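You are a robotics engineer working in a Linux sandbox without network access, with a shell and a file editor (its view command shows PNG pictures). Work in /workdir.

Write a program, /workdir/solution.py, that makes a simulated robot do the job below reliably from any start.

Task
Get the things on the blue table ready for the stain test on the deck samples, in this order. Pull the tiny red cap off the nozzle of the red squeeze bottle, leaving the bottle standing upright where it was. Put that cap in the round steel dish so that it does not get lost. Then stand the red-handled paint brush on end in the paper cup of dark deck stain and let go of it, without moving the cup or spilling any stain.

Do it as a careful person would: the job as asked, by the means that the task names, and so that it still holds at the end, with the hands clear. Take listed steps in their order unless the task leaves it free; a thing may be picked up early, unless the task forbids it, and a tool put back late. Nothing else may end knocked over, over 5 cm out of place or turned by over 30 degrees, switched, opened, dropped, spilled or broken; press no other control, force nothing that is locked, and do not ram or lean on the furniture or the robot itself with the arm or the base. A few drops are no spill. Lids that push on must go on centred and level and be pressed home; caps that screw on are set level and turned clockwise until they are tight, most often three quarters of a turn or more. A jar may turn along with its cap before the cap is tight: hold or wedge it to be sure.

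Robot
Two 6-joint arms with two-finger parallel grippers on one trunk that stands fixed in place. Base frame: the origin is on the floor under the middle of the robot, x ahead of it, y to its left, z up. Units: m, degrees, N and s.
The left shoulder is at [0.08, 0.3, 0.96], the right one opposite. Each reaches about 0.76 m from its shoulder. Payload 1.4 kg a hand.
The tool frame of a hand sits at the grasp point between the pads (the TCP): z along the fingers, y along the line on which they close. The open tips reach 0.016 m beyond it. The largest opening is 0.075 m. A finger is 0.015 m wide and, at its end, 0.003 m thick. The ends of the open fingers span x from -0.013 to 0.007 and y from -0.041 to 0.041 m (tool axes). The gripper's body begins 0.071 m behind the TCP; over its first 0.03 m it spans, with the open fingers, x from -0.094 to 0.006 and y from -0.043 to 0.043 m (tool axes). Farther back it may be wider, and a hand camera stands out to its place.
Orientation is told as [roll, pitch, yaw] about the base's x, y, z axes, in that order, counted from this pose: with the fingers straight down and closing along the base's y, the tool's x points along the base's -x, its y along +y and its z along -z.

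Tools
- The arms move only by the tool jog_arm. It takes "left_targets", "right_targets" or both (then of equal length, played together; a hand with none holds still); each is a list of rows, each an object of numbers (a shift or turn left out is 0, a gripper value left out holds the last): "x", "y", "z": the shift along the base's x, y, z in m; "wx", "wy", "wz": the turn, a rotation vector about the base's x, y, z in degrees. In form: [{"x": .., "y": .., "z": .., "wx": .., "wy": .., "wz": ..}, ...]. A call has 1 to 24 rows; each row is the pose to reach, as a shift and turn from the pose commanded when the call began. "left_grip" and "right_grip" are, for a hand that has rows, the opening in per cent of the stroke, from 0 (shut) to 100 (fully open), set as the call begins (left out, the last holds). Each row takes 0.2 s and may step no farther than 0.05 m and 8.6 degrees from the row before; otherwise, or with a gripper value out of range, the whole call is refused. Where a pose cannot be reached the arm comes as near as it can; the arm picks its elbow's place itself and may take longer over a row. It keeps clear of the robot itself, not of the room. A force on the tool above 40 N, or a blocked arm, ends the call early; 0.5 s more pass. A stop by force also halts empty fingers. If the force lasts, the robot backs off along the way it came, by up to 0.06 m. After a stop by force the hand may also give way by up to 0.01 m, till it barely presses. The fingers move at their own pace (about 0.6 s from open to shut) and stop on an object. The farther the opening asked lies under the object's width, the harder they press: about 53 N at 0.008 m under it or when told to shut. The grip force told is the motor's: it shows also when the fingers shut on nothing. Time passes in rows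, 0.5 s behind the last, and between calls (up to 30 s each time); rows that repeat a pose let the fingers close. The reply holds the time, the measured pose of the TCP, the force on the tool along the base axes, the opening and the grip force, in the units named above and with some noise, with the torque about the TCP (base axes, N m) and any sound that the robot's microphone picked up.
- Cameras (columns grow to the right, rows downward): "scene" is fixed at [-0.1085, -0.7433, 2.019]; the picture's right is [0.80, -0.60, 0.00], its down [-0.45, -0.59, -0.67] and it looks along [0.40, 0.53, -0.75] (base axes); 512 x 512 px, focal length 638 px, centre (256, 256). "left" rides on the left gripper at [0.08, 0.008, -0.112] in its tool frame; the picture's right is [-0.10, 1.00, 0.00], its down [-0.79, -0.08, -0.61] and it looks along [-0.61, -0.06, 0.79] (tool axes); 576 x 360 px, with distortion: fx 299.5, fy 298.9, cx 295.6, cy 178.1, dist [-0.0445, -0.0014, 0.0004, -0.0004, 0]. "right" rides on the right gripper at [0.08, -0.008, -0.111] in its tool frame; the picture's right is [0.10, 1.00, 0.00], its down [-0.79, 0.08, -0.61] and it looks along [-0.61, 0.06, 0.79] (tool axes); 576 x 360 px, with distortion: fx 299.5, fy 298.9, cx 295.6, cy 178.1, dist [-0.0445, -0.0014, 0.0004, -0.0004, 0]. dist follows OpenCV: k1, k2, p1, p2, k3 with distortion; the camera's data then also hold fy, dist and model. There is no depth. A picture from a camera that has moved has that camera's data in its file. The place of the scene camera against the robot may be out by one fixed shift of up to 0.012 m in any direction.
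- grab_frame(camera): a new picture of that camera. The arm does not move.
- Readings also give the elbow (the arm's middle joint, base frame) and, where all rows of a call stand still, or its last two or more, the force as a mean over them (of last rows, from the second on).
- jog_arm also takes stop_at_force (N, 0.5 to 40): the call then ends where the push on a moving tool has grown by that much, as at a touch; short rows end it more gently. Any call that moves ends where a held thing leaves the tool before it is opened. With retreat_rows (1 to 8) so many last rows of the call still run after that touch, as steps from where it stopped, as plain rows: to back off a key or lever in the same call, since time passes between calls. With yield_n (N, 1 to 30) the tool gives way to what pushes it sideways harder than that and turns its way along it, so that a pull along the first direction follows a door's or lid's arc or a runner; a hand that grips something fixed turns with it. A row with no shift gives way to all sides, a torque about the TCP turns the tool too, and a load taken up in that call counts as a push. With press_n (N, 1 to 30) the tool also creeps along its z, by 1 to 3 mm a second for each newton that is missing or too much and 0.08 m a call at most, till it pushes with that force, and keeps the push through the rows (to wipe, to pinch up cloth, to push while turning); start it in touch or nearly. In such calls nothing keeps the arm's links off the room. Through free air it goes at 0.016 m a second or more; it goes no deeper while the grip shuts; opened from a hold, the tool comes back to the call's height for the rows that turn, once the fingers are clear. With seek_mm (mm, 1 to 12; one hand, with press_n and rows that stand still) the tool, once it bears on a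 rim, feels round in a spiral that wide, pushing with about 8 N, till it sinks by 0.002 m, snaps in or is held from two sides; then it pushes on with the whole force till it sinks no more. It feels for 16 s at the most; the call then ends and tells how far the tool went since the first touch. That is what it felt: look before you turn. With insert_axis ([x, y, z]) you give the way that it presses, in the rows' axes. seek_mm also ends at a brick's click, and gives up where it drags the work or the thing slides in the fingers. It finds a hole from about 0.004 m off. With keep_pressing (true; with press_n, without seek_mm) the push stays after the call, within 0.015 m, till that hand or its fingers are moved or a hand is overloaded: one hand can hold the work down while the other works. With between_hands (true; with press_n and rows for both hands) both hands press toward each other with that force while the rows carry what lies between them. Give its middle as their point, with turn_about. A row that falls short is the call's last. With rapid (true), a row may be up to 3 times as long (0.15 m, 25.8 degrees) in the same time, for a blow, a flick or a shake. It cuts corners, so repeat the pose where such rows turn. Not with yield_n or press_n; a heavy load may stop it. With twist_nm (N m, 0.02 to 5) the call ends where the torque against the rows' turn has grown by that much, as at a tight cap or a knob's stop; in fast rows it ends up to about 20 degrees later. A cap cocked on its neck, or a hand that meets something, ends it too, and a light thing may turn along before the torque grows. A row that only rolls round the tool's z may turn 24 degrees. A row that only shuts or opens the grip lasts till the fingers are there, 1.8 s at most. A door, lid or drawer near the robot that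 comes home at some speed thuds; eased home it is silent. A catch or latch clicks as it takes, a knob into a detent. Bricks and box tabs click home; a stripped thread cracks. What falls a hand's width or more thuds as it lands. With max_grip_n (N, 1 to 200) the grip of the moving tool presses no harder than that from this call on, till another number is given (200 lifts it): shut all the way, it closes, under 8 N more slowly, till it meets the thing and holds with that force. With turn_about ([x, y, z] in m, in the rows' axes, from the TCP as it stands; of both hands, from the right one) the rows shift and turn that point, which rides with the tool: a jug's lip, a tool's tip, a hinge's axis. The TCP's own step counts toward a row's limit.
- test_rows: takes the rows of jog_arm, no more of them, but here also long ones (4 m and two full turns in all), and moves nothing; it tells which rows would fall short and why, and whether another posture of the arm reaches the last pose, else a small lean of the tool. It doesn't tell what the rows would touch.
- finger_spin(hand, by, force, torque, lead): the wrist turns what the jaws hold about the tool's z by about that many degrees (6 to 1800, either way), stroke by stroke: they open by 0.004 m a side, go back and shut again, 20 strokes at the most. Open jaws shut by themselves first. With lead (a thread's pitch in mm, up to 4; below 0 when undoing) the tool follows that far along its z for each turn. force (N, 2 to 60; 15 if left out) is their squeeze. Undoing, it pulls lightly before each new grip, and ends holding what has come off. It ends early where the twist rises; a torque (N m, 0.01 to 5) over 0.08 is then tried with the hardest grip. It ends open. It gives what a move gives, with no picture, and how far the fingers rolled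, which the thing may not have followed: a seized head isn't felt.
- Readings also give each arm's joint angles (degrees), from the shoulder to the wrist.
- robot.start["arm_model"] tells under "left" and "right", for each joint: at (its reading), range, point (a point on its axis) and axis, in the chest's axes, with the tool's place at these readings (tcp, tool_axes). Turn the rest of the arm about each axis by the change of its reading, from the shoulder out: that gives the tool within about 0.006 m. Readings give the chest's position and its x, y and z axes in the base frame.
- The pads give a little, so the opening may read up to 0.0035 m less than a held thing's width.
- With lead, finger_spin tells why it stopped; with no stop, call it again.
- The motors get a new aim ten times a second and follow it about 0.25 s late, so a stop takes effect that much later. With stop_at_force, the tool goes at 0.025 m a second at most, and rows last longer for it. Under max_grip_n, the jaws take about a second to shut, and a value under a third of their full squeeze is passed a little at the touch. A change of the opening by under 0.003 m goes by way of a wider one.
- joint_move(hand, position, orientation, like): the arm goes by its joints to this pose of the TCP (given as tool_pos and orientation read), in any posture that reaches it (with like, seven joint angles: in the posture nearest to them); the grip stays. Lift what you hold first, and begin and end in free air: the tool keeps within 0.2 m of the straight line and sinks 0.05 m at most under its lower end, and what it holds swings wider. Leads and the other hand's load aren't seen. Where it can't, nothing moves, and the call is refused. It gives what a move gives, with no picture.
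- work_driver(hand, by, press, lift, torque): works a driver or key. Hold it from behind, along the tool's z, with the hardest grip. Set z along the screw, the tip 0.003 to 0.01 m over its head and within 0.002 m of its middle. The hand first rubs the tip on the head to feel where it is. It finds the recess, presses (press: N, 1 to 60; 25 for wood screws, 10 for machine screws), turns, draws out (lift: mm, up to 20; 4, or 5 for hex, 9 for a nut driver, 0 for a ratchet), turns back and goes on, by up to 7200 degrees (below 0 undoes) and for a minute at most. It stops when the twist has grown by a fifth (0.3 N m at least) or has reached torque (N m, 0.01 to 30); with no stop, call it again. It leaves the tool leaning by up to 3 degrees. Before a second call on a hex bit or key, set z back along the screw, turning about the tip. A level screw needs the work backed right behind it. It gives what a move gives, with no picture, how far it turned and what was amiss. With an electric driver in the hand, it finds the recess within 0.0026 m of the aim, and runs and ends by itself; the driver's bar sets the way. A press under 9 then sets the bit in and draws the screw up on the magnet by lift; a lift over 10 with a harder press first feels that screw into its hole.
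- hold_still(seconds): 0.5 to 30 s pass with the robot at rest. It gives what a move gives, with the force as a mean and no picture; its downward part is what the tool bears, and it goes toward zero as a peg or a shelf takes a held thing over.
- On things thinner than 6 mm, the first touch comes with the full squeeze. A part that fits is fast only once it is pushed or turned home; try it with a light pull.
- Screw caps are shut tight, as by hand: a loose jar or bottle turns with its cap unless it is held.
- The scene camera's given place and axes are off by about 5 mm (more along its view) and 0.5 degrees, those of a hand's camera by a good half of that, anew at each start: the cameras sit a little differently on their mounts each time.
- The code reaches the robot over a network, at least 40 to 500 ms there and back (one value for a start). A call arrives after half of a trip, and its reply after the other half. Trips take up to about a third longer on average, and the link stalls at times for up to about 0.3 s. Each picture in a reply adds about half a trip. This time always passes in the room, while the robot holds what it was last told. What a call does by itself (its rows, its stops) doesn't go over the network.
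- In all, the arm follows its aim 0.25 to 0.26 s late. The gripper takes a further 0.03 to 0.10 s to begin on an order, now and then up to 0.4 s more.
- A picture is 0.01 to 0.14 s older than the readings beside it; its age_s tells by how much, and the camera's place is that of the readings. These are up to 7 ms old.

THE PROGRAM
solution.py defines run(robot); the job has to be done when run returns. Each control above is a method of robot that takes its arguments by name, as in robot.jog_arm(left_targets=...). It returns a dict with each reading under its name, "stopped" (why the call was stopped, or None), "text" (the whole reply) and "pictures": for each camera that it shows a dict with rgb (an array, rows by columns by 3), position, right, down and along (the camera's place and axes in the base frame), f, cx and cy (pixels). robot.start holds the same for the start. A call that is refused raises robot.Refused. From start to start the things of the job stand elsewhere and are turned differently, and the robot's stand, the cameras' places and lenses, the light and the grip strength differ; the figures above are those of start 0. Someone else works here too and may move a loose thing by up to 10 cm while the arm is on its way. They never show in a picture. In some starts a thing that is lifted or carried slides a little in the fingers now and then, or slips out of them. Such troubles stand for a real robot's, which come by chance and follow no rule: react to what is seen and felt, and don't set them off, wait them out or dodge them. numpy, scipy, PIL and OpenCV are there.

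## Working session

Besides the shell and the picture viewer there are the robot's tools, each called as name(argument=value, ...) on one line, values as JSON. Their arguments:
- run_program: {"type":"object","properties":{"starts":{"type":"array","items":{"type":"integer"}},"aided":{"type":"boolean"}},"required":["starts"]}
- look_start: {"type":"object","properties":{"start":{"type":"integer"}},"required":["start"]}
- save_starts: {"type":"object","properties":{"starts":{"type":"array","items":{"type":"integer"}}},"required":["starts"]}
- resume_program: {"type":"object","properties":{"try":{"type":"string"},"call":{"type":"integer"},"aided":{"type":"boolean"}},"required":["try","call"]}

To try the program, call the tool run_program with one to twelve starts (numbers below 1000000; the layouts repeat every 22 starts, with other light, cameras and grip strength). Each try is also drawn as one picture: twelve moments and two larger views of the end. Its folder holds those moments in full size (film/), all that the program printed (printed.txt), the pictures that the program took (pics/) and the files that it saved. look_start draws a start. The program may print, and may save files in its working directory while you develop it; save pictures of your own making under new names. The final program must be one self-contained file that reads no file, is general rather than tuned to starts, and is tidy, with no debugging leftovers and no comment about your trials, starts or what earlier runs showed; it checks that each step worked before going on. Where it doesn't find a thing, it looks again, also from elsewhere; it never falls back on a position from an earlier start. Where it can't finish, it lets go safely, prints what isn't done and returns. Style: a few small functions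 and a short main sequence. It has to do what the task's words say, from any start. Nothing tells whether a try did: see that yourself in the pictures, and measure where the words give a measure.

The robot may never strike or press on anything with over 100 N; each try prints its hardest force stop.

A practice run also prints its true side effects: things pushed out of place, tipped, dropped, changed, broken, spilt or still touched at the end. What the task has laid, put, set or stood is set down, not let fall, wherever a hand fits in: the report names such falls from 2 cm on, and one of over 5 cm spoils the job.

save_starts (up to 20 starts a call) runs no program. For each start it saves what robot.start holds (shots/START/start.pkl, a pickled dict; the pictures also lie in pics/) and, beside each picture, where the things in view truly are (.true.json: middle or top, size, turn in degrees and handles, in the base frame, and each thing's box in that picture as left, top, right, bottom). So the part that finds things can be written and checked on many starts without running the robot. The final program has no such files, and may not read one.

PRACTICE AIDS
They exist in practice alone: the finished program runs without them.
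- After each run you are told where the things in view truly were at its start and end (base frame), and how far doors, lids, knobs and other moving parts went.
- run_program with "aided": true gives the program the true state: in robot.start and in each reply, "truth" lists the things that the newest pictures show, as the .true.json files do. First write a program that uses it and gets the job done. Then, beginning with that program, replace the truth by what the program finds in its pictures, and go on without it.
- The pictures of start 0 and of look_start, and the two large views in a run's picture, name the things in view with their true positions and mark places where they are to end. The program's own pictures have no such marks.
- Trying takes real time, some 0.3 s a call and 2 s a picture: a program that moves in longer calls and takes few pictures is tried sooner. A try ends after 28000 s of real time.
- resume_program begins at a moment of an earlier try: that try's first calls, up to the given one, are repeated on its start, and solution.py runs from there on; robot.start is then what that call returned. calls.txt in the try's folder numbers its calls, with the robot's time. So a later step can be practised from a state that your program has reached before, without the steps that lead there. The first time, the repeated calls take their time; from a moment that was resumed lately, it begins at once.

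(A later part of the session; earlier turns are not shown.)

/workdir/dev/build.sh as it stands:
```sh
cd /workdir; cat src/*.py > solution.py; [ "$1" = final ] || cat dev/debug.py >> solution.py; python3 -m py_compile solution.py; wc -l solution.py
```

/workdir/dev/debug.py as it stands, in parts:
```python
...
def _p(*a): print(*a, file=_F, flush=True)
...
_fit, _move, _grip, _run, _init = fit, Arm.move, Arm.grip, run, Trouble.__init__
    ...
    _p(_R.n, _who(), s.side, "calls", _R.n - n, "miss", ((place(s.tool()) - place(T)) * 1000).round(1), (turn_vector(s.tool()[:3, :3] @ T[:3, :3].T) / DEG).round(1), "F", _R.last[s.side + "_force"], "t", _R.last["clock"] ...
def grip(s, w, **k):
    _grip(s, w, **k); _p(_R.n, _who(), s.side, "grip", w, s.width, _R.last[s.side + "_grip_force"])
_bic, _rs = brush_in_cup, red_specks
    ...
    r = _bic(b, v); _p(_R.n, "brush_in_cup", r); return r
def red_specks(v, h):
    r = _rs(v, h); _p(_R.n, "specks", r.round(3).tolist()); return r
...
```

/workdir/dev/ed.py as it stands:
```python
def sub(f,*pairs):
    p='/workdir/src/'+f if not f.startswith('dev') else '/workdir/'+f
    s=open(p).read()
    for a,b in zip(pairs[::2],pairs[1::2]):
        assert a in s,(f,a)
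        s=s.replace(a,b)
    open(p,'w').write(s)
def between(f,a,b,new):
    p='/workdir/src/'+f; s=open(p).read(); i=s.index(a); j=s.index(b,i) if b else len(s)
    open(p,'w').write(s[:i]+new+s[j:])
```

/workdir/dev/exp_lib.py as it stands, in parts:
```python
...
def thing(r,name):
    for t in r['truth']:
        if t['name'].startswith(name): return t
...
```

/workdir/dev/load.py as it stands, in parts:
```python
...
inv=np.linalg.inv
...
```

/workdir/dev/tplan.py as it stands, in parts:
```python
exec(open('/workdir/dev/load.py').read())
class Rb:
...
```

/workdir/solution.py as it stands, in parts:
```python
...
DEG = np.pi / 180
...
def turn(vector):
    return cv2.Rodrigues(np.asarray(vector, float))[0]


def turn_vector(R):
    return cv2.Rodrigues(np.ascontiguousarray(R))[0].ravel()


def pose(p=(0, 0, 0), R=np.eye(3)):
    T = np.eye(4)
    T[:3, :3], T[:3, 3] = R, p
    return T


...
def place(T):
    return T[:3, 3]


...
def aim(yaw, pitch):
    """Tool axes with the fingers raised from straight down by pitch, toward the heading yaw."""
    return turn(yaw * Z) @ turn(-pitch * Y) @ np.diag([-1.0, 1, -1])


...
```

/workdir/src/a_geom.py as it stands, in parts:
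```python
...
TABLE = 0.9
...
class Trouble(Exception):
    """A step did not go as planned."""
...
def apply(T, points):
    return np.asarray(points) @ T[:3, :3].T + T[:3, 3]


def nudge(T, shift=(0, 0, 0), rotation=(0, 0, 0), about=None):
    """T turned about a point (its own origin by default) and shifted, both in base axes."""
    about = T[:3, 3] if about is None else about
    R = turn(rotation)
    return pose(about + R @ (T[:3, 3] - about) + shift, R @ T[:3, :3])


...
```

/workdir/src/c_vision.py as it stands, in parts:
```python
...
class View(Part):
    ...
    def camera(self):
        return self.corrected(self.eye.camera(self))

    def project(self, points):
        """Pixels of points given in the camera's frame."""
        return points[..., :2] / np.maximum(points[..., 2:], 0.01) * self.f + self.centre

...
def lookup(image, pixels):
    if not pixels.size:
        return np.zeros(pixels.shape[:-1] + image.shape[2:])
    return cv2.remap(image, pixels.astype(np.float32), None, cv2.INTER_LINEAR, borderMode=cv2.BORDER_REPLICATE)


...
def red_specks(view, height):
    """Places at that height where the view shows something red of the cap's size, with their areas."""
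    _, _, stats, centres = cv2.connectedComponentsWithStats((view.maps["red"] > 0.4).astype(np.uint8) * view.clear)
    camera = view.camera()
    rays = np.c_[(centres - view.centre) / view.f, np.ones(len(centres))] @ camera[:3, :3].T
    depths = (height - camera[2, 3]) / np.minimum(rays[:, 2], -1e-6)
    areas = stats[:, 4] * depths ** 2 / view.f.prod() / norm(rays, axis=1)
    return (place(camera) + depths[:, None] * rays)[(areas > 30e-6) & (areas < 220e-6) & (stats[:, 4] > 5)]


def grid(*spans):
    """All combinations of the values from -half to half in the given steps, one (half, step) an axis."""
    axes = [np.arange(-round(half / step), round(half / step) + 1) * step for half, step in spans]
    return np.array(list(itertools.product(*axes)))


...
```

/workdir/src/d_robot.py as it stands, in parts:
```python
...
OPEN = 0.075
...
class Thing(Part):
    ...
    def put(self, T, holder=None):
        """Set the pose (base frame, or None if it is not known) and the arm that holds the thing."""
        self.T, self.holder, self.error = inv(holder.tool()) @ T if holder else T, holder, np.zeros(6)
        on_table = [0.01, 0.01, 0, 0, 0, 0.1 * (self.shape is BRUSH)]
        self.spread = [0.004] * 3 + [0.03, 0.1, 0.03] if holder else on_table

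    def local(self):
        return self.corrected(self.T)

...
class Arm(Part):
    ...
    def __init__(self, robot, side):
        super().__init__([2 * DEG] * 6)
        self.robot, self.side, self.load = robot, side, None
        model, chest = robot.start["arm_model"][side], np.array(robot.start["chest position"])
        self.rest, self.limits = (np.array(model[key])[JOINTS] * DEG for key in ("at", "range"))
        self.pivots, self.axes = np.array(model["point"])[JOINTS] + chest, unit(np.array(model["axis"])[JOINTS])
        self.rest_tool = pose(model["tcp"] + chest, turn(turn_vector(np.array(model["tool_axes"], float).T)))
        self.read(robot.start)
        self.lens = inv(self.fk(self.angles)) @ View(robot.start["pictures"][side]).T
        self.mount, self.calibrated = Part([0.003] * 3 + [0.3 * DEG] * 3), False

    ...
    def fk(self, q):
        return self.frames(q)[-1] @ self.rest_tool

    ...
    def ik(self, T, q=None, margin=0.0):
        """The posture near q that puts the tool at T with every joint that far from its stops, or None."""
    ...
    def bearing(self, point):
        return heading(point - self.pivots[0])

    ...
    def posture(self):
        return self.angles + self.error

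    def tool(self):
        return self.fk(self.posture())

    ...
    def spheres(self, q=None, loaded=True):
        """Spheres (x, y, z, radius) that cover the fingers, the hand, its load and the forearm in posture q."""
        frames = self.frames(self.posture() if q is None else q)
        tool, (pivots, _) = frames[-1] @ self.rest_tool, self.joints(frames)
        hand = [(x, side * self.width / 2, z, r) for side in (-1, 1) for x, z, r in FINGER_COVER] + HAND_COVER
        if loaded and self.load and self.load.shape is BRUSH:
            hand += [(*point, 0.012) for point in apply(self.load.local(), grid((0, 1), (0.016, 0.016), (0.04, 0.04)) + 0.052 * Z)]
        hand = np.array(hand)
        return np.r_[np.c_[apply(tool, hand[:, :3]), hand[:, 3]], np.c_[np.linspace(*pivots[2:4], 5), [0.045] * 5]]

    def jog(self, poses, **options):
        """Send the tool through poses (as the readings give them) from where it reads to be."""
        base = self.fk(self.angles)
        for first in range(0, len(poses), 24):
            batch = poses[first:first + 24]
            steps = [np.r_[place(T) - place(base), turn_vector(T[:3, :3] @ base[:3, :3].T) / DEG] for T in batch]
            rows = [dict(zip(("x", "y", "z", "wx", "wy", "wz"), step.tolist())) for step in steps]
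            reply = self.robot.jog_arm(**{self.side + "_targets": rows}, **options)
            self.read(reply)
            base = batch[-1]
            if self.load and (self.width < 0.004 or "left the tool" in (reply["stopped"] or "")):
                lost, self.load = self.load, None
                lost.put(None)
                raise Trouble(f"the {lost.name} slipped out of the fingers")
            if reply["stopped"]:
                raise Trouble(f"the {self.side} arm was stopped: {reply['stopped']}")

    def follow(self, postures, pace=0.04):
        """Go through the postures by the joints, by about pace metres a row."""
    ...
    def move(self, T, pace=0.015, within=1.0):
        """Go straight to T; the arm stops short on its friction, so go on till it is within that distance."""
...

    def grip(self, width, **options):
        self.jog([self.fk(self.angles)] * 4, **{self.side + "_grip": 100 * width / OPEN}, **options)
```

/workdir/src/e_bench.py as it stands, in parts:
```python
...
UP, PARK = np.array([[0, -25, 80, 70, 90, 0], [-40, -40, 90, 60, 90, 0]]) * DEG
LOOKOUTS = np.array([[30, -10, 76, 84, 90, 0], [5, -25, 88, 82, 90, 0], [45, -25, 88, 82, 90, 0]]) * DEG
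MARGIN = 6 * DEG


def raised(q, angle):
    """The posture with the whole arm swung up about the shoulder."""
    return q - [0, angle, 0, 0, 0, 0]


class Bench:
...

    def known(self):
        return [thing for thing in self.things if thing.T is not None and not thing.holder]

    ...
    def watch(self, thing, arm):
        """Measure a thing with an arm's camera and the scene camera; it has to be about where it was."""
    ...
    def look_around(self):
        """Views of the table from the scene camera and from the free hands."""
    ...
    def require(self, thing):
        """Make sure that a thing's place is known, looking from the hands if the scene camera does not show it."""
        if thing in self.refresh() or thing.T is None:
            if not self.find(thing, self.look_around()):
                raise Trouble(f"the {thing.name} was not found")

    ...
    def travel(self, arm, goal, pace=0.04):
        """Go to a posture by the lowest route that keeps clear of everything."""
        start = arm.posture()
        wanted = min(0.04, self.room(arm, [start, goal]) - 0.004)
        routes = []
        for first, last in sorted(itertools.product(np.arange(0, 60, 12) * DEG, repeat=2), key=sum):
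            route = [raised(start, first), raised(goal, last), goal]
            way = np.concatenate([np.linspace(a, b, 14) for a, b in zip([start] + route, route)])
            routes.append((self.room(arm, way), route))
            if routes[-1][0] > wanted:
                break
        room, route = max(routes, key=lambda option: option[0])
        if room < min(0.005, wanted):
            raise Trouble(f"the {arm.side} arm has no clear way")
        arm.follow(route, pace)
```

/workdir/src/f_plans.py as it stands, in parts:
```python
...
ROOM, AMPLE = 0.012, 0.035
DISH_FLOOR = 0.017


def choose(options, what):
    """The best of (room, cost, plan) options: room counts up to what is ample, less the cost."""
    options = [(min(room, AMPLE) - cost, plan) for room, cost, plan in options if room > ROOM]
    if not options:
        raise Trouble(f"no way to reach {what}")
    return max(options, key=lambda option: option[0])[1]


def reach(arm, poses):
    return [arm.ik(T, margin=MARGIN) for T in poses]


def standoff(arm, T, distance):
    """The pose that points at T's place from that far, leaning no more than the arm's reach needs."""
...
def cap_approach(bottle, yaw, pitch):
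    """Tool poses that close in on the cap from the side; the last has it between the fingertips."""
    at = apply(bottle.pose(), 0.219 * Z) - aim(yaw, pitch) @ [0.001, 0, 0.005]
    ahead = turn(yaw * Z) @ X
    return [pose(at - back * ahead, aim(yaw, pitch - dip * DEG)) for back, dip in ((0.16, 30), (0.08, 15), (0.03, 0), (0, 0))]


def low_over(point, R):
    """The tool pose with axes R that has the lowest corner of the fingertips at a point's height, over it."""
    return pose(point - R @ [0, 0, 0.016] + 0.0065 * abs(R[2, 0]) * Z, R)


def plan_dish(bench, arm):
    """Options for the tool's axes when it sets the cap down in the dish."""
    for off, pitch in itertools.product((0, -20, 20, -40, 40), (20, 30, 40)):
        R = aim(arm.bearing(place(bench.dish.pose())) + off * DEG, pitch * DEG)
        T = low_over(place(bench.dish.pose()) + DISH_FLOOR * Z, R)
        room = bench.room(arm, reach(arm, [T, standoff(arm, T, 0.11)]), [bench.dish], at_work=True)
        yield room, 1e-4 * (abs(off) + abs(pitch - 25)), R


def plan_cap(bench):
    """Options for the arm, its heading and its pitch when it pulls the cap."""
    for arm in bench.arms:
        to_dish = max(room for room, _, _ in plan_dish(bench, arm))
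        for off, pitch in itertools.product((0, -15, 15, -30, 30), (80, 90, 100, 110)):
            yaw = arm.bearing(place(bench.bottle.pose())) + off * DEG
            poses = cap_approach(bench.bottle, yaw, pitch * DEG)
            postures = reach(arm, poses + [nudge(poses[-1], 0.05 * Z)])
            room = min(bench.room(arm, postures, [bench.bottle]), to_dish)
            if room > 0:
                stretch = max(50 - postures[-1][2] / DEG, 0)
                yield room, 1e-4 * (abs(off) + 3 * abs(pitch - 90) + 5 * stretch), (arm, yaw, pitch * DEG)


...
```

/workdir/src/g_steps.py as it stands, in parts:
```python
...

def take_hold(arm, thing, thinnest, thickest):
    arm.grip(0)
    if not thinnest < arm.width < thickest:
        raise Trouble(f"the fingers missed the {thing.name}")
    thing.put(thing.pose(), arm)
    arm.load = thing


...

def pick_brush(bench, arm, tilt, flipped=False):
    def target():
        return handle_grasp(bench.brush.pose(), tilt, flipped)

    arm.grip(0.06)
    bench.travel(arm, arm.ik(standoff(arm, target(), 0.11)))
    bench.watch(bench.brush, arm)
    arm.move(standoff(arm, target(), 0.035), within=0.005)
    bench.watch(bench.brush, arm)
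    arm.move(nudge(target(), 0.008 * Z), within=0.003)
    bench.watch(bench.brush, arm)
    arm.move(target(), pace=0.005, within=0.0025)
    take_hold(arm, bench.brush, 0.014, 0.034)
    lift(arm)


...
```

```bash
cd /workdir; sed -n '/^76 /,/^90 /p' runs/012_start52/trace.txt | cut -c1-200; echo; grep -n "tug\|take_hold\|!!" runs/012_start50/trace.txt | cut -c1-200 | head -30; sed -n 34,42p runs/012_start44/calls.txt | cut -c1-300
cat > dev/e8.py <<'E'
SIDE='left'; GN=@G; STEP=@S
def rd(r):
    roll, pitch, yaw = np.array(r[SIDE+"_orientation"]) * DEG
    return pose(r[SIDE+"_tool_pos"], turn(yaw * Z) @ turn(pitch * Y) @ turn(roll * X) @ aim(0, 0))
def show(robot,k,r,T0):
    T=rd(r); g2=robot.grab_frame(camera=SIDE)
    t=[(t['centre'],t.get('tilt')) for t in g2['truth'] if t['name'][:5] in('red s','nozzl')]
    print(k,r['clock'],((place(T)-place(T0))*1000).round(1),(turn_vector(T[:3,:3]@T0[:3,:3].T)/DEG).round(1),r[SIDE+'_force'][2],r[SIDE+'_grip_width'],r[SIDE+'_grip_force'],r.get('heard',''),g2.get('heard',''),r['stopped'],t)
def run(robot):
    r=robot.start
    T0=rd(r)
    r=robot.jog_arm(**{SIDE+'_targets':[{}]*8, SIDE+'_grip':0},max_grip_n=GN); show(robot,'grip',r,T0)
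    for k in range(20):
        T=rd(r); d=place(T0)-place(T); d[2]=STEP; w=turn_vector(T0[:3,:3]@T[:3,:3].T)/DEG
        rows=[dict(zip(('x','y','z','wx','wy','wz'),(np.r_[d,w]*s).tolist())) for s in (.5,1)]
        r=robot.jog_arm(**{SIDE+'_targets':rows}); show(robot,k,r,T0)
        if place(rd(r))[2]>place(T0)[2]+.006 or r['stopped']: break
E
sed 's/@G/10/;s/@S/.004/' dev/e8.py | cat src/a*.py - > solution.py
```

```text
76 pull_cap/take_hold left grip 0 0.0074 55.2
77 !! pull_cap/tug/move/move/follow/jog {'heard': 'pop'}
77 pull_cap/tug left calls 1 miss [ 0.4 -0.2  0. ] [-0.1 -0.1 -0.1] F [-4.7, 0.9, -1.8] t 120.3 w 0.0074
78 pull_cap/tug left calls 1 miss [ 0.4  0.3 -4.9] [0.1 0.3 0.1] F [-7.7, 2.9, -2.8] t 121.5 w 0.0074
79 pull_cap/tug left calls 1 miss [-0.2 -0.9 -0.6] [0.1 0.3 0. ] F [1.5, 0.1, -0.5] t 122.7 w 0.0074
80 pull_cap/tug left calls 1 miss [ 0.5  0.2 -3.8] [0.1 0.3 0. ] F [-4.1, 0.4, -2.8] t 124.0 w 0.0074
81 pull_cap/tug left calls 1 miss [ 0.6  0.3 -0.7] [ 0.1 -0.1  0.1] F [-0.4, 0.1, -1.0] t 125.2 w 0.0074
82 pull_cap left calls 1 miss [ 0.7 -0.1 -2.3] [ 0.1 -0.   0.1] F [3.8, -2.0, -1.3] t 126.5 w 0.0074
84 pull_cap left calls 1 miss [ 2.6 -0.5 10.6] [-0.4 -1.1  0. ] F [9.0, -3.6, 3.3] t 129.0 w 0.0074
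86 pull_cap/watch/locate ['bottle'] [[0.73], [1.0]] d [[-0.1, 0.0, 0.0]] [ 0.4 -0.8  0.6  0.1 -0.3  0.6]
87 put_cap_in_dish/require/refresh/locate ['bottle'] [[1.0]] d [[-0.0, 0.0, 0.0]]
87 put_cap_in_dish/require/refresh/locate ['dish'] [[0.88]] d [[-0.1, -0.2, 0.0]]
87 put_cap_in_dish/require/refresh/locate ['cup'] [[1.0]] d [[0.0, -0.0, 0.0]]
87 put_cap_in_dish/require/refresh/locate ['brush'] [[0.69]] d [[-0.6, -1.1, 0.0]]
90 put_cap_in_dish/watch/locate ['dish'] [[0.97], [0.88]] d [[-0.1, -0.0, 0.0]] [ 0.4 -0.4  0.5 -0.6  0.3  0.4]

21:37 pull_cap/take_hold right grip 0 0.0073 59.9
22:38 pull_cap/tug right calls 1 miss [ 0.7  0.2 -3.7] [-0.2  0.4 -0. ] F [-8.1, -3.1, -1.2] t 68.3 w 0.0073
23:39 pull_cap/tug right calls 1 miss [ 1.1  0.1 -3.7] [-0.3  0.7  0.1] F [-6.5, -2.6, -1.0] t 69.5 w 0.0073
24:40 pull_cap/tug right calls 1 miss [ 0.7  0.5 -3.9] [-0.3  0.6 -0. ] F [-1.6, -1.1, 0.3] t 70.7 w 0.0073
25:41 pull_cap/tug right calls 1 miss [ 0.9  0.4 -3.9] [-0.2  0.7  0. ] F [0.2, -0.8, 0.8] t 71.9 w 0.0073
26:42 pull_cap/tug right calls 1 miss [ 0.6  0.4 -4.4] [-0.1  0.4  0.1] F [-10.0, -4.3, -1.0] t 73.2 w 0.0073
27:43 !! pull_cap/tug/move/move/follow/jog {'heard': 'pop'}
28:43 pull_cap/tug right calls 1 miss [ 0.2 -0.5  1.8] [ 0.4 -0.8 -0.1] F [-11.2, -4.1, -1.4] t 74.5 w 0.0073
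29:44 pull_cap/tug right calls 1 miss [-0.1  0.3 -2.8] [ 0.3 -0.6  0. ] F [-1.9, -1.2, -2.3] t 75.7 w 0.0073
30:45 pull_cap/tug right calls 1 miss [ 1.  -0.  -1.6] [-0.   0.1  0. ] F [-9.5, -3.3, -2.6] t 76.8 w 0.0073
41:52 !! pull_cap/grip/grip/jog {'heard': 'thud'}
51:68 TROUBLE pull_cap/take_hold/grip/grip/jog the cap slipped out of the fingers
66:94 pull_cap/take_hold right grip 0 0.0 46.2
67:94 TROUBLE pull_cap/take_hold the fingers missed the cap
82:115 pull_cap/take_hold right grip 0 0.0 45.3
83:115 TROUBLE pull_cap/take_hold the fingers missed the cap
34 55.8 s grab_frame
35 56.0 s grab_frame
36 57.0 s jog_arm
37 58.8 s jog_arm
38 59.9 s jog_arm
39 60.9 s jog_arm
40 61.9 s jog_arm
41 62.9 s jog_arm
42 64.0 s jog_arm
```

resume_program(try="runs/012_start44", call=36, aided=true)

```text
start 44: the program ran to its end; ended at 72 s after 18 calls; force stops 0; side effects: ketchup/cap is still touched; picture: runs/017_start44/film.png
truly, at the start (base frame, m): red squeeze bottle middle [0.727, 0.015, 1.006], turned -180.0 degrees; nozzle cap middle [0.727, 0.015, 1.119], turned -180.0 degrees; steel parts dish middle [0.454, 0.183, 0.921], turned 121.0 degrees; paint brush middle [0.442, -0.085, 0.908], turned -28.0 degrees; stain cup top [0.634, -0.24, 0.905], turned 45.0 degrees
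truly, at the end (base frame, m): red squeeze bottle middle [0.727, 0.015, 1.006], turned -180.0 degrees; nozzle cap middle [0.727, 0.016, 1.13], turned -180.0 degrees; steel parts dish middle [0.454, 0.183, 0.921], turned 121.0 degrees; paint brush middle [0.442, -0.085, 0.908], turned -28.0 degrees; red can cap middle [0.808, 0.112, 1.082], turned -165.0 degrees; spray paint can middle [0.808, 0.112, 0.991], turned -165.0 degrees; plastic deck sample middle [0.877, -0.162, 0.988], turned -89.0 degrees; cup of deck stain middle [0.634, -0.24, 0.956], turned 45.0 degrees; black battery pack middle [0.923, 0.179, 0.925], turned -78.0 degrees; treated pine sample middle [0.877, -0.308, 0.988], turned -90.0 degrees; pine plank middle [0.882, -0.317, 0.957], turned -90.0 degrees
grip 61.8 [ 0.5  1.2 -0.1] [-0.1  0.2  0.1] 0.2 0.0077 27.3   None [([0.727, 0.015, 1.006], 0), ([0.727, 0.015, 1.119], 0)]
0 63.0 [ 1.  -0.1 -0.3] [-0.   0.4 -0. ] -1.6 0.0077 26.7   None [([0.727, 0.015, 1.007], 0), ([0.728, 0.015, 1.119], 0)]
1 64.2 [ 0.5 -1.2  0.4] [-0.   0.4 -0. ] -3.4 0.008 26.9 pop  None [([0.727, 0.015, 1.006], 0), ([0.728, 0.015, 1.119], 0)]
2 65.4 [1.5 1.1 4.5] [-0.1 -0.2  0.1] -1.0 0.008 26.7   None [([0.727, 0.015, 1.006], 0), ([0.728, 0.015, 1.123], 1)]
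3 66.6 [1.1 0.1 3.7] [0.1 0.1 0. ] -0.1 0.008 26.9   None [([0.727, 0.015, 1.007], 0), ([0.728, 0.015, 1.122], 1)]
4 67.8 [1.1 0.4 2.7] [0.2 0.3 0.1] -1.0 0.008 27.2   None [([0.727, 0.015, 1.007], 0), ([0.728, 0.015, 1.121], 0)]
5 69.0 [ 0.9 -0.1  2.5] [ 0.4  0.7 -0. ] -2.2 0.008 26.7   None [([0.727, 0.015, 1.007], 0), ([0.728, 0.015, 1.121], 1)]
6 70.2 [ 0.1 -1.1  5.2] [ 0.2  0.4 -0.1] -1.3 0.008 27.1   None [([0.727, 0.015, 1.006], 0), ([0.728, 0.015, 1.124], 0)]
7 71.4 [-0.4  0.7 10.9] [-0.  -0.4  0.1] -0.4 0.008 27.1   None [([0.727, 0.015, 1.006], 0), ([0.727, 0.016, 1.13], 1)]
```

```bash
cd /workdir; grep -n "take_hold" runs/009_start3/trace.txt runs/009_start1/trace.txt | head; sed 's/@G/10/;s/@S/.004/' dev/e8.py | cat src/a*.py - > solution.py
```

```text
runs/009_start3/trace.txt:21:36 pull_cap/take_hold left grip 0 0.0072 51.4
runs/009_start3/trace.txt:48:71 stand_brush/pick_brush/take_hold right grip 0 0.0237 51.3
runs/009_start1/trace.txt:21:39 pull_cap/take_hold left grip 0 0.0067 54.7
```

resume_program(try="runs/012_start46", call=40, aided=true)

```text
start 46: the program ran to its end; ended at 77 s after 20 calls; force stops 0; side effects: ketchup/cap is still touched; picture: runs/018_start46/film.png
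truly, at the start (base frame, m): red squeeze bottle middle [0.788, 0.303, 1.006], turned 23.0 degrees; steel parts dish middle [0.451, 0.174, 0.921], turned -96.0 degrees; paint brush middle [0.448, -0.069, 0.908], turned -129.0 degrees; cup of deck stain middle [0.647, -0.199, 0.956], turned -50.0 degrees
truly, at the end (base frame, m): red squeeze bottle middle [0.788, 0.303, 1.006], turned 23.0 degrees; nozzle cap middle [0.788, 0.304, 1.134], turned 23.0 degrees; steel parts dish middle [0.451, 0.174, 0.921], turned -96.0 degrees; paint brush middle [0.448, -0.069, 0.908], turned -129.0 degrees; red can cap middle [0.858, 0.212, 1.082], turned -165.0 degrees; drill chuck middle [0.959, 0.345, 1.108], turned to 0.0 degrees (shut 0.0, open 360.0); drill clutch ring middle [0.967, 0.306, 1.108], turned to 210.0 degrees (shut 0.0, open 330.0); spray paint can middle [0.858, 0.212, 0.991], turned -165.0 degrees; drill direction switch middle [0.972, 0.269, 1.073], slid to 0.0 (shut 0.0, open 0.006); cordless drill middle [0.976, 0.262, 1.044], turned -78.0 degrees; black battery pack middle [0.973, 0.279, 0.925], turned -78.0 degrees; plastic deck sample middle [0.927, -0.062, 0.988], turned -89.0 degrees
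truly, parts that move: drill chuck turns from 0 (shut) to 360 (open) degrees: 0 at the start, 0 to 0 on the way, 0 at the end; drill clutch ring turns from 0 (shut) to 330 (open) degrees: 210 at the start, 210 to 210 on the way, 210 at the end; drill direction switch slides from 0 (shut) to 6 (open) mm: 0 at the start, 0 to 0 on the way, 0 at the end
grip 65.1 [-0.1 -0.5  1.8] [-0.1 -0.4 -0.1] 0.0 0.0065 38.9   None [([0.788, 0.303, 1.007], 0), ([0.788, 0.304, 1.119], 0)]
0 66.4 [ 0.3 -0.6  2.1] [-0.   0.  -0.1] -1.0 0.0065 38.4   None [([0.788, 0.303, 1.007], 0), ([0.789, 0.303, 1.119], 0)]
1 67.7 [ 0.6 -0.1  2.3] [-0.   0.4 -0.1] -0.7 0.0065 38.1   None [([0.789, 0.303, 1.007], 0), ([0.789, 0.303, 1.119], 1)]
2 68.9 [1.6 0.1 2.1] [-0.1  0.9 -0. ] -1.3 0.0065 38.2   None [([0.789, 0.303, 1.007], 0), ([0.79, 0.304, 1.119], 1)]
3 70.2 [ 1.4 -0.2  2.4] [-0.   0.9 -0.1] -1.5 0.0065 38.2   None [([0.789, 0.303, 1.007], 0), ([0.79, 0.304, 1.119], 1)]
4 71.4 [1.1 0.2 2.5] [ 0.1  0.7 -0.1] 0.8 0.0065 38.3   None [([0.789, 0.303, 1.007], 0), ([0.79, 0.304, 1.119], 1)]
5 72.7 [ 0.7 -0.1  3. ] [-0.   0.5  0.3] -1.1 0.0065 38.3   None [([0.789, 0.304, 1.007], 1), ([0.789, 0.305, 1.119], 1)]
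6 73.9 [0.7 1.1 3.2] [-0.   0.4  0.3] 0.0 0.0065 38.7   None [([0.789, 0.304, 1.007], 1), ([0.789, 0.305, 1.119], 1)]
7 75.2 [0.8 0.7 3. ] [0.  0.5 0.1] -1.6 0.0065 38.0   None [([0.789, 0.304, 1.007], 0), ([0.789, 0.304, 1.119], 1)]
8 76.4 [-0.4  0.2 15.6] [ 0.1 -1.6 -0. ] -2.5 0.0065 38.8 pop  None [([0.788, 0.303, 1.006], 0), ([0.788, 0.304, 1.134], 2)]
```

resume_program(try="runs/009_start3", call=35, aided=true)

```text
start 3: the program ran to its end; ended at 80 s after 20 calls; force stops 0; side effects: ketchup/cap is still touched; picture: runs/019_start3/film.png
truly, at the start (base frame, m): red squeeze bottle middle [0.665, 0.147, 1.006], turned -76.0 degrees; steel parts dish middle [0.512, 0.15, 0.921], turned -69.0 degrees; paint brush middle [0.403, -0.072, 0.908], turned -114.0 degrees; stain cup top [0.552, -0.142, 0.905], turned 77.0 degrees
truly, at the end (base frame, m): red squeeze bottle middle [0.665, 0.147, 1.006], turned -76.0 degrees; nozzle cap middle [0.665, 0.147, 1.134], turned -76.0 degrees; steel parts dish middle [0.512, 0.15, 0.921], turned -69.0 degrees; paint brush middle [0.403, -0.072, 0.908], turned -114.0 degrees; red can cap middle [0.808, 0.162, 1.082], turned -165.0 degrees; spray paint can middle [0.808, 0.162, 0.991], turned -165.0 degrees; drill clutch ring middle [0.917, 0.256, 1.108], turned to 210.0 degrees (shut 0.0, open 330.0); cordless drill middle [0.926, 0.212, 1.044], turned -78.0 degrees; drill chuck middle [0.909, 0.295, 1.108], turned to 0.0 degrees (shut 0.0, open 360.0); black battery pack middle [0.923, 0.229, 0.925], turned -78.0 degrees; cup of deck stain middle [0.552, -0.142, 0.956], turned 77.0 degrees; plastic deck sample middle [0.877, -0.112, 0.988], turned -89.0 degrees
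truly, parts that move: drill chuck turns from 0 (shut) to 360 (open) degrees: 0 at the start, 0 to 0 on the way, 0 at the end; drill clutch ring turns from 0 (shut) to 330 (open) degrees: 210 at the start, 210 to 210 on the way, 210 at the end; drill direction switch slides from 0 (shut) to 6 (open) mm: 0 at the start, 0 to 0 on the way, 0 at the end
grip 64.2 [0.8 0.9 0.5] [0.1 0.3 0.2] -1.1 0.0076 32.8   None [([0.665, 0.147, 1.007], 0), ([0.665, 0.147, 1.119], 0)]
0 65.8 [ 0.4 -0.4  0.7] [0.2 0.7 0.2] -1.0 0.0076 32.8   None [([0.665, 0.147, 1.006], 0), ([0.665, 0.147, 1.119], 0)]
1 67.5 [0.4 0.  0.8] [0.3 0.5 0.1] -0.4 0.0076 32.8   None [([0.665, 0.147, 1.007], 0), ([0.665, 0.147, 1.119], 0)]
2 69.2 [0.5 0.3 0.9] [0.3 0.5 0.1] 0.5 0.0076 32.2   None [([0.665, 0.147, 1.007], 0), ([0.665, 0.147, 1.119], 0)]
3 70.8 [0.4 0.1 1. ] [0.3 0.4 0. ] 0.7 0.0076 32.4   None [([0.665, 0.147, 1.007], 0), ([0.665, 0.147, 1.119], 0)]
4 72.5 [ 0.3 -0.2  1.2] [ 0.2  0.3 -0.1] -0.8 0.0076 32.8   None [([0.665, 0.147, 1.007], 0), ([0.665, 0.147, 1.119], 0)]
5 74.1 [ 0.2 -0.4  1.5] [ 0.2  0.3 -0.1] -1.4 0.0076 32.5   None [([0.665, 0.147, 1.007], 0), ([0.665, 0.147, 1.119], 0)]
6 75.7 [ 0.  -0.3  1.7] [0.2 0.5 0. ] -0.5 0.0076 32.6   None [([0.665, 0.147, 1.007], 0), ([0.665, 0.147, 1.119], 0)]
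7 77.4 [0.4 1.  1.8] [ 0.1  0.5 -0.1] -3.8 0.0076 32.6   None [([0.665, 0.147, 1.007], 0), ([0.665, 0.147, 1.119], 0)]
8 79.0 [ 0.2 -0.7 16.1] [-0.6 -1.2 -0. ] -2.4 0.0076 32.4 pop  None [([0.665, 0.147, 1.006], 0), ([0.665, 0.147, 1.134], 2)]
```

resume_program(try="runs/012_start52", call=37, aided=true)

```text
start 52: the program ran to its end; ended at 79 s after 12 calls; force stops 0; side effects: ketchup/cap is still touched; picture: runs/020_start52/film.png
truly, at the start (base frame, m): red squeeze bottle middle [0.679, 0.071, 1.006], turned -134.0 degrees; nozzle cap middle [0.679, 0.071, 1.119], turned -134.0 degrees; steel parts dish middle [0.433, 0.167, 0.921], turned -10.0 degrees; paint brush middle [0.494, -0.077, 0.908], turned -151.0 degrees; stain cup top [0.56, -0.338, 0.905], turned 126.0 degrees; cup of deck stain middle [0.56, -0.338, 0.956], turned 126.0 degrees
truly, at the end (base frame, m): red squeeze bottle middle [0.679, 0.071, 1.006], turned -134.0 degrees; nozzle cap middle [0.679, 0.071, 1.126], turned -133.0 degrees; steel parts dish middle [0.433, 0.167, 0.921], turned -10.0 degrees; paint brush middle [0.494, -0.077, 0.908], turned -151.0 degrees; stain cup top [0.56, -0.338, 0.905], turned 126.0 degrees; red can cap middle [0.858, 0.062, 1.082], turned -165.0 degrees; spray paint can middle [0.858, 0.062, 0.991], turned -165.0 degrees; drill clutch ring middle [0.967, 0.156, 1.108], turned to 210.0 degrees (shut 0.0, open 330.0); drill chuck middle [0.959, 0.195, 1.108], turned to 0.0 degrees (shut 0.0, open 360.0); cordless drill middle [0.976, 0.112, 1.044], turned -78.0 degrees; plastic deck sample middle [0.927, -0.212, 0.988], turned -89.0 degrees
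truly, parts that move: drill clutch ring turns from 0 (shut) to 330 (open) degrees: 210 at the start, 210 to 210 on the way, 210 at the end; drill chuck turns from 0 (shut) to 360 (open) degrees: 0 at the start, 0 to 0 on the way, 0 at the end
grip 70.3 [ 0.2  0.7 -0.5] [0.  0.1 0. ] 0.8 0.0077 35.8   None [([0.679, 0.071, 1.007], 0), ([0.679, 0.071, 1.119], 0)]
0 71.9 [ 0.2  1.  -0.1] [-0.1  0.3 -0. ] 1.3 0.0077 35.2   None [([0.679, 0.071, 1.007], 0), ([0.679, 0.071, 1.119], 0)]
1 73.6 [-0.5 -0.7  0. ] [-0.   0.3  0. ] -3.1 0.0078 36.0   None [([0.679, 0.071, 1.007], 0), ([0.679, 0.071, 1.119], 0)]
2 75.3 [ 0.  -0.7  5.5] [-0.1  0.1 -0. ] -1.0 0.0084 0.8 pop  None [([0.679, 0.071, 1.006], 0), ([0.679, 0.071, 1.125], 0)]
3 76.9 [0.1 0.5 4.4] [0.1 0.6 0. ] -2.3 0.0075 35.9   None [([0.679, 0.071, 1.006], 0), ([0.679, 0.071, 1.124], 0)]
4 78.6 [0.1 0.1 6.8] [0.  0.3 0.1] -0.2 0.0075 35.8   None [([0.679, 0.071, 1.006], 0), ([0.679, 0.071, 1.126], 0)]
```

```bash
cd /workdir; cat > /tmp/p.py <<'E'
import sys; sys.path.insert(0,'/workdir/dev')
from ed import *
sub('c_vision.py','''    """Places at that height where the view shows something red of the cap's size, with their areas."""''','''    """Places at that height where the view shows something red of the cap's size."""''')
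sub('d_robot.py','self.robot, self.side, self.load = robot, side, None','self.robot, self.side, self.load, self.heard = robot, side, None, ""',
'''            base = batch[-1]
''','''            base, self.heard = batch[-1], self.heard + (reply.get("heard") or "")
''',
'''            hand += [(*point, 0.012) for point in apply(self.load.local(), grid((0, 1), (0.016, 0.016), (0.04, 0.04)) + 0.052 * Z)]
''','''            head = grid((0, 1), (0.016, 0.016), (0.04, 0.04)) + 0.052 * Z
            hand += [(*point, 0.012) for point in apply(self.load.local(), head)]
''',
'''    def grip(self, width, **options):
        self.jog([self.fk(self.angles)] * 4, **{self.side + "_grip": 100 * width / OPEN}, **options)
''','''    def grip(self, width, force=200):
        rows = [self.fk(self.angles)] * (4 if force == 200 else 8)
        self.jog(rows, max_grip_n=force, **{self.side + "_grip": 100 * width / OPEN})
''')
sub('e_bench.py','''        start = arm.posture()
        wanted =''','''        if goal is None:
            raise Trouble(f"the {arm.side} arm does not reach")
        start = arm.posture()
        wanted =''')
between('f_plans.py','def plan_dish','def plan_cap','''def plan_low(bench, arm, point):
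    """Options for the tool's axes when the fingertips go down to a point in the dish or on the table."""
    dish = [bench.dish] * bench.in_dish(point)
    for off, pitch in itertools.product((0, -20, 20, -40, 40, -60, 60), (0, 10, 20, 30, 40, 50)):
        R = aim(arm.bearing(point) + off * DEG, pitch * DEG)
        T = low_over(point, R)
        if not (dish and pitch > 40):
            room = bench.room(arm, reach(arm, [T, standoff(arm, T, 0.11)]), dish, at_work=True)
            yield room, 1e-4 * (abs(off) + abs(pitch - 20)), (arm, R)


''')
sub('f_plans.py','plan_dish(bench, arm))','plan_low(bench, arm, bench.dish_floor()))','DISH_FLOOR = 0.017\n','')
sub('e_bench.py','''    def known(self):''','''    def dish_floor(self):
        return apply(self.dish.pose(), DISH_FLOOR * Z)

    def in_dish(self, point):
        return bool(norm((point - self.dish_floor())[:2]) < 0.065)

    def known(self):''','MARGIN = 6 * DEG\n','MARGIN = 6 * DEG\nDISH_FLOOR = 0.017\n')
between('g_steps.py','def take_hold','def pick_brush','''def take_hold(arm, thing, thinnest, thickest, force=200):
    arm.heard = ""
    arm.grip(0, force)
    if not thinnest < arm.width < thickest:
        raise Trouble(f"the fingers missed the {thing.name}")
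    thing.put(thing.pose(), arm)
    arm.load = thing


def let_go(arm, width):
    thing, arm.load = arm.load, None
    thing.put(thing.pose())
    arm.grip(width)


def lift(arm):
    """Raise the hand, straight up if it reaches."""
    above = nudge(arm.tool(), 0.12 * Z)
    if arm.ik(above, arm.posture(), MARGIN) is None:
        arm.follow([raised(arm.posture(), 14 * DEG)], 0.015)
    else:
        arm.move(above)


def set_down(arm, T, width):
    """Lower the load until the tool is at T, and let go of it."""
    arm.move(nudge(T, 0.012 * Z), within=0.004)
    arm.move(T, pace=0.005, within=0.003)
    let_go(arm, width)


def tug(arm):
    """Pull upward by degrees, holding the yielding wrist to its pose, until the cap has popped and is clear."""
    start = arm.tool()
    for _ in range(24):
        risen = place(arm.tool())[2] - place(start)[2]
        loose = arm.heard.rfind("pop") > arm.heard.rfind("snap")
        if loose and risen > 0.015:
            return
        if not loose and (risen > 0.005 or "snap" in arm.heard):
            break
        arm.move(nudge(start, (risen + (0.012 if loose else 0.004)) * Z), pace=0.004)
    arm.move(start, pace=0.004, within=0.002)
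    let_go(arm, 0.045)
    raise Trouble("the cap did not come off")


def cap_on_nozzle(bench, view):
    points = apply(inv(view.camera()) @ bench.bottle.pose(), grid(*[(0.002, 0.002)] * 3) + 0.221 * Z)
    return lookup(view.maps["red"], view.project(points)[None]).mean() > 0.3


def pull_cap(bench):
    bottle = bench.bottle
    bench.require(bottle)
    if bench.cap.holder:
        return
    arm, yaw, pitch = choose(plan_cap(bench), "the cap")
    arm.grip(0.045)
    bench.travel(arm, arm.ik(cap_approach(bottle, yaw, pitch)[0]))
    if bottle.shape is BOTTLE and not cap_on_nozzle(bench, bench.watch(bottle, arm)[0]):
        return
    for stage in (1, 2, 3, 3):
        bench.watch(bottle, arm)
        arm.move(cap_approach(bottle, yaw, pitch)[stage], within=0.002 if stage == 3 else 0.005)
    bench.cap.put(bottle.pose() @ pose(0.213 * Z))
    take_hold(arm, bench.cap, 0.004, 0.012, force=10)
    bottle.shape = BOTTLE
    tug(arm)
    arm.move(nudge(cap_approach(bottle, yaw, pitch)[2], 0.025 * Z))
    arm.move(cap_approach(bottle, yaw, pitch)[0])
    bench.watch(bottle, arm)


def cap_in_dish(bench, views):
    return any(bench.in_dish(speck) for view in views for speck in red_specks(view, bench.dish_floor()[2]))


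def put_cap_in_dish(bench):
    if not bench.cap.holder:
        views = bench.look_around()
        for view in views:
            red_specks(view, TABLE + 0.004)
        raise SystemError("cap lost")
    bench.require(bench.dish)
    arm, R = choose(plan_low(bench, bench.cap.holder, bench.dish_floor()), "the dish")
    bench.travel(arm, arm.ik(standoff(arm, low_over(bench.dish_floor(), R), 0.11)), 0.025)
    bench.watch(bench.dish, arm)
    set_down(arm, low_over(bench.dish_floor(), R), 0.04)
    arm.move(standoff(arm, arm.tool(), 0.11))
    if not cap_in_dish(bench, bench.watch(bench.dish, arm)):
        raise Trouble("the cap is not seen in the dish")
    bench.travel(arm, PARK)


''')
sub('dev/debug.py','def red_specks(v, h):','''_con = cap_on_nozzle
def cap_on_nozzle(b, v):
    r = _con(b, v); _p(_R.n, "cap_on_nozzle", r); return r
def red_specks(v, h):''','def grip(s, w, **k):\n    _grip(s, w, **k)','def grip(s, w, *a, **k):\n    _grip(s, w, *a, **k)')
E
python3 /tmp/p.py; sh dev/build.sh; cat dev/tplan.py | head -40
```

```text
1094 solution.py
exec(open('/workdir/dev/load.py').read())
class Rb:
    def __init__(s,k): s.start=start(k)
for k in map(int,sys.argv[1:]):
    b=Bench(Rb(k)); tr=truth(k)
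    for t in b.things: t.put(tr.get(t.name,standing((.6,-.3))))
    for a in b.arms: a.angles=PARK.copy(); a.width=.045
    o=f'{k:2d} '; t0=time.time()
    def best(opts):
        opts=[x for x in opts if x[0]>ROOM]
        return max(opts,key=lambda o:min(o[0],.035)-o[1]) if opts else None
    c=best(plan_cap(b))
    if c:
        arm,yaw,p=c[2]; q=arm.ik(cap_approach(b.bottle,yaw,p)[-1]); o+=f'cap {arm.side[0]} room {c[0]:.3f} off {(yaw-arm.bearing(place(b.bottle.pose())))/DEG:.0f} p {p/DEG:.0f} J3 {q[2]/DEG:.0f} | '
    else: o+='NO CAP | '
    for a in b.arms: a.width=.06
    c=best(plan_brush(b,b.brush.pose()))
    if not c:
        c=best(plan_turn(b))
        if c:
            arm,tilt,fl,laid=c[2]; o+=f'turn {arm.side[0]} room {c[0]:.3f} tilt {tilt/DEG:.0f} {fl} yaw {heading(-b.brush.pose()[:3,2])/DEG:.0f}->{heading(-laid[:3,2])/DEG:.0f} shift {(apply(laid,.111*Z)-apply(b.brush.pose(),.111*Z))[:2].round(2)} | '; b.brush.put(laid); c=best(plan_brush(b,laid))
        else: o+='NO TURN '
    if c:
        arm,tilt=c[2]; held=inv(handle_grasp(b.brush.pose(),tilt))@b.brush.pose(); o+=f'brush {arm.side[0]} room {c[0]:.3f} tilt {tilt/DEG:.0f} '
        yaw=choose(plan_dip(b,arm,held),''); arm.angles=arm.ik(upright(b.cup,yaw,HOVER)@inv(held)); w=b.other(arm)
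        c=best(plan_lookout(b,w,apply(b.cup.pose(),.11*Z))); o+=f'look {c[0]:.3f} {c[1]:.4f}' if c else 'NO LOOK'
    print(o,f'{time.time()-t0:.0f}s',flush=True)
```

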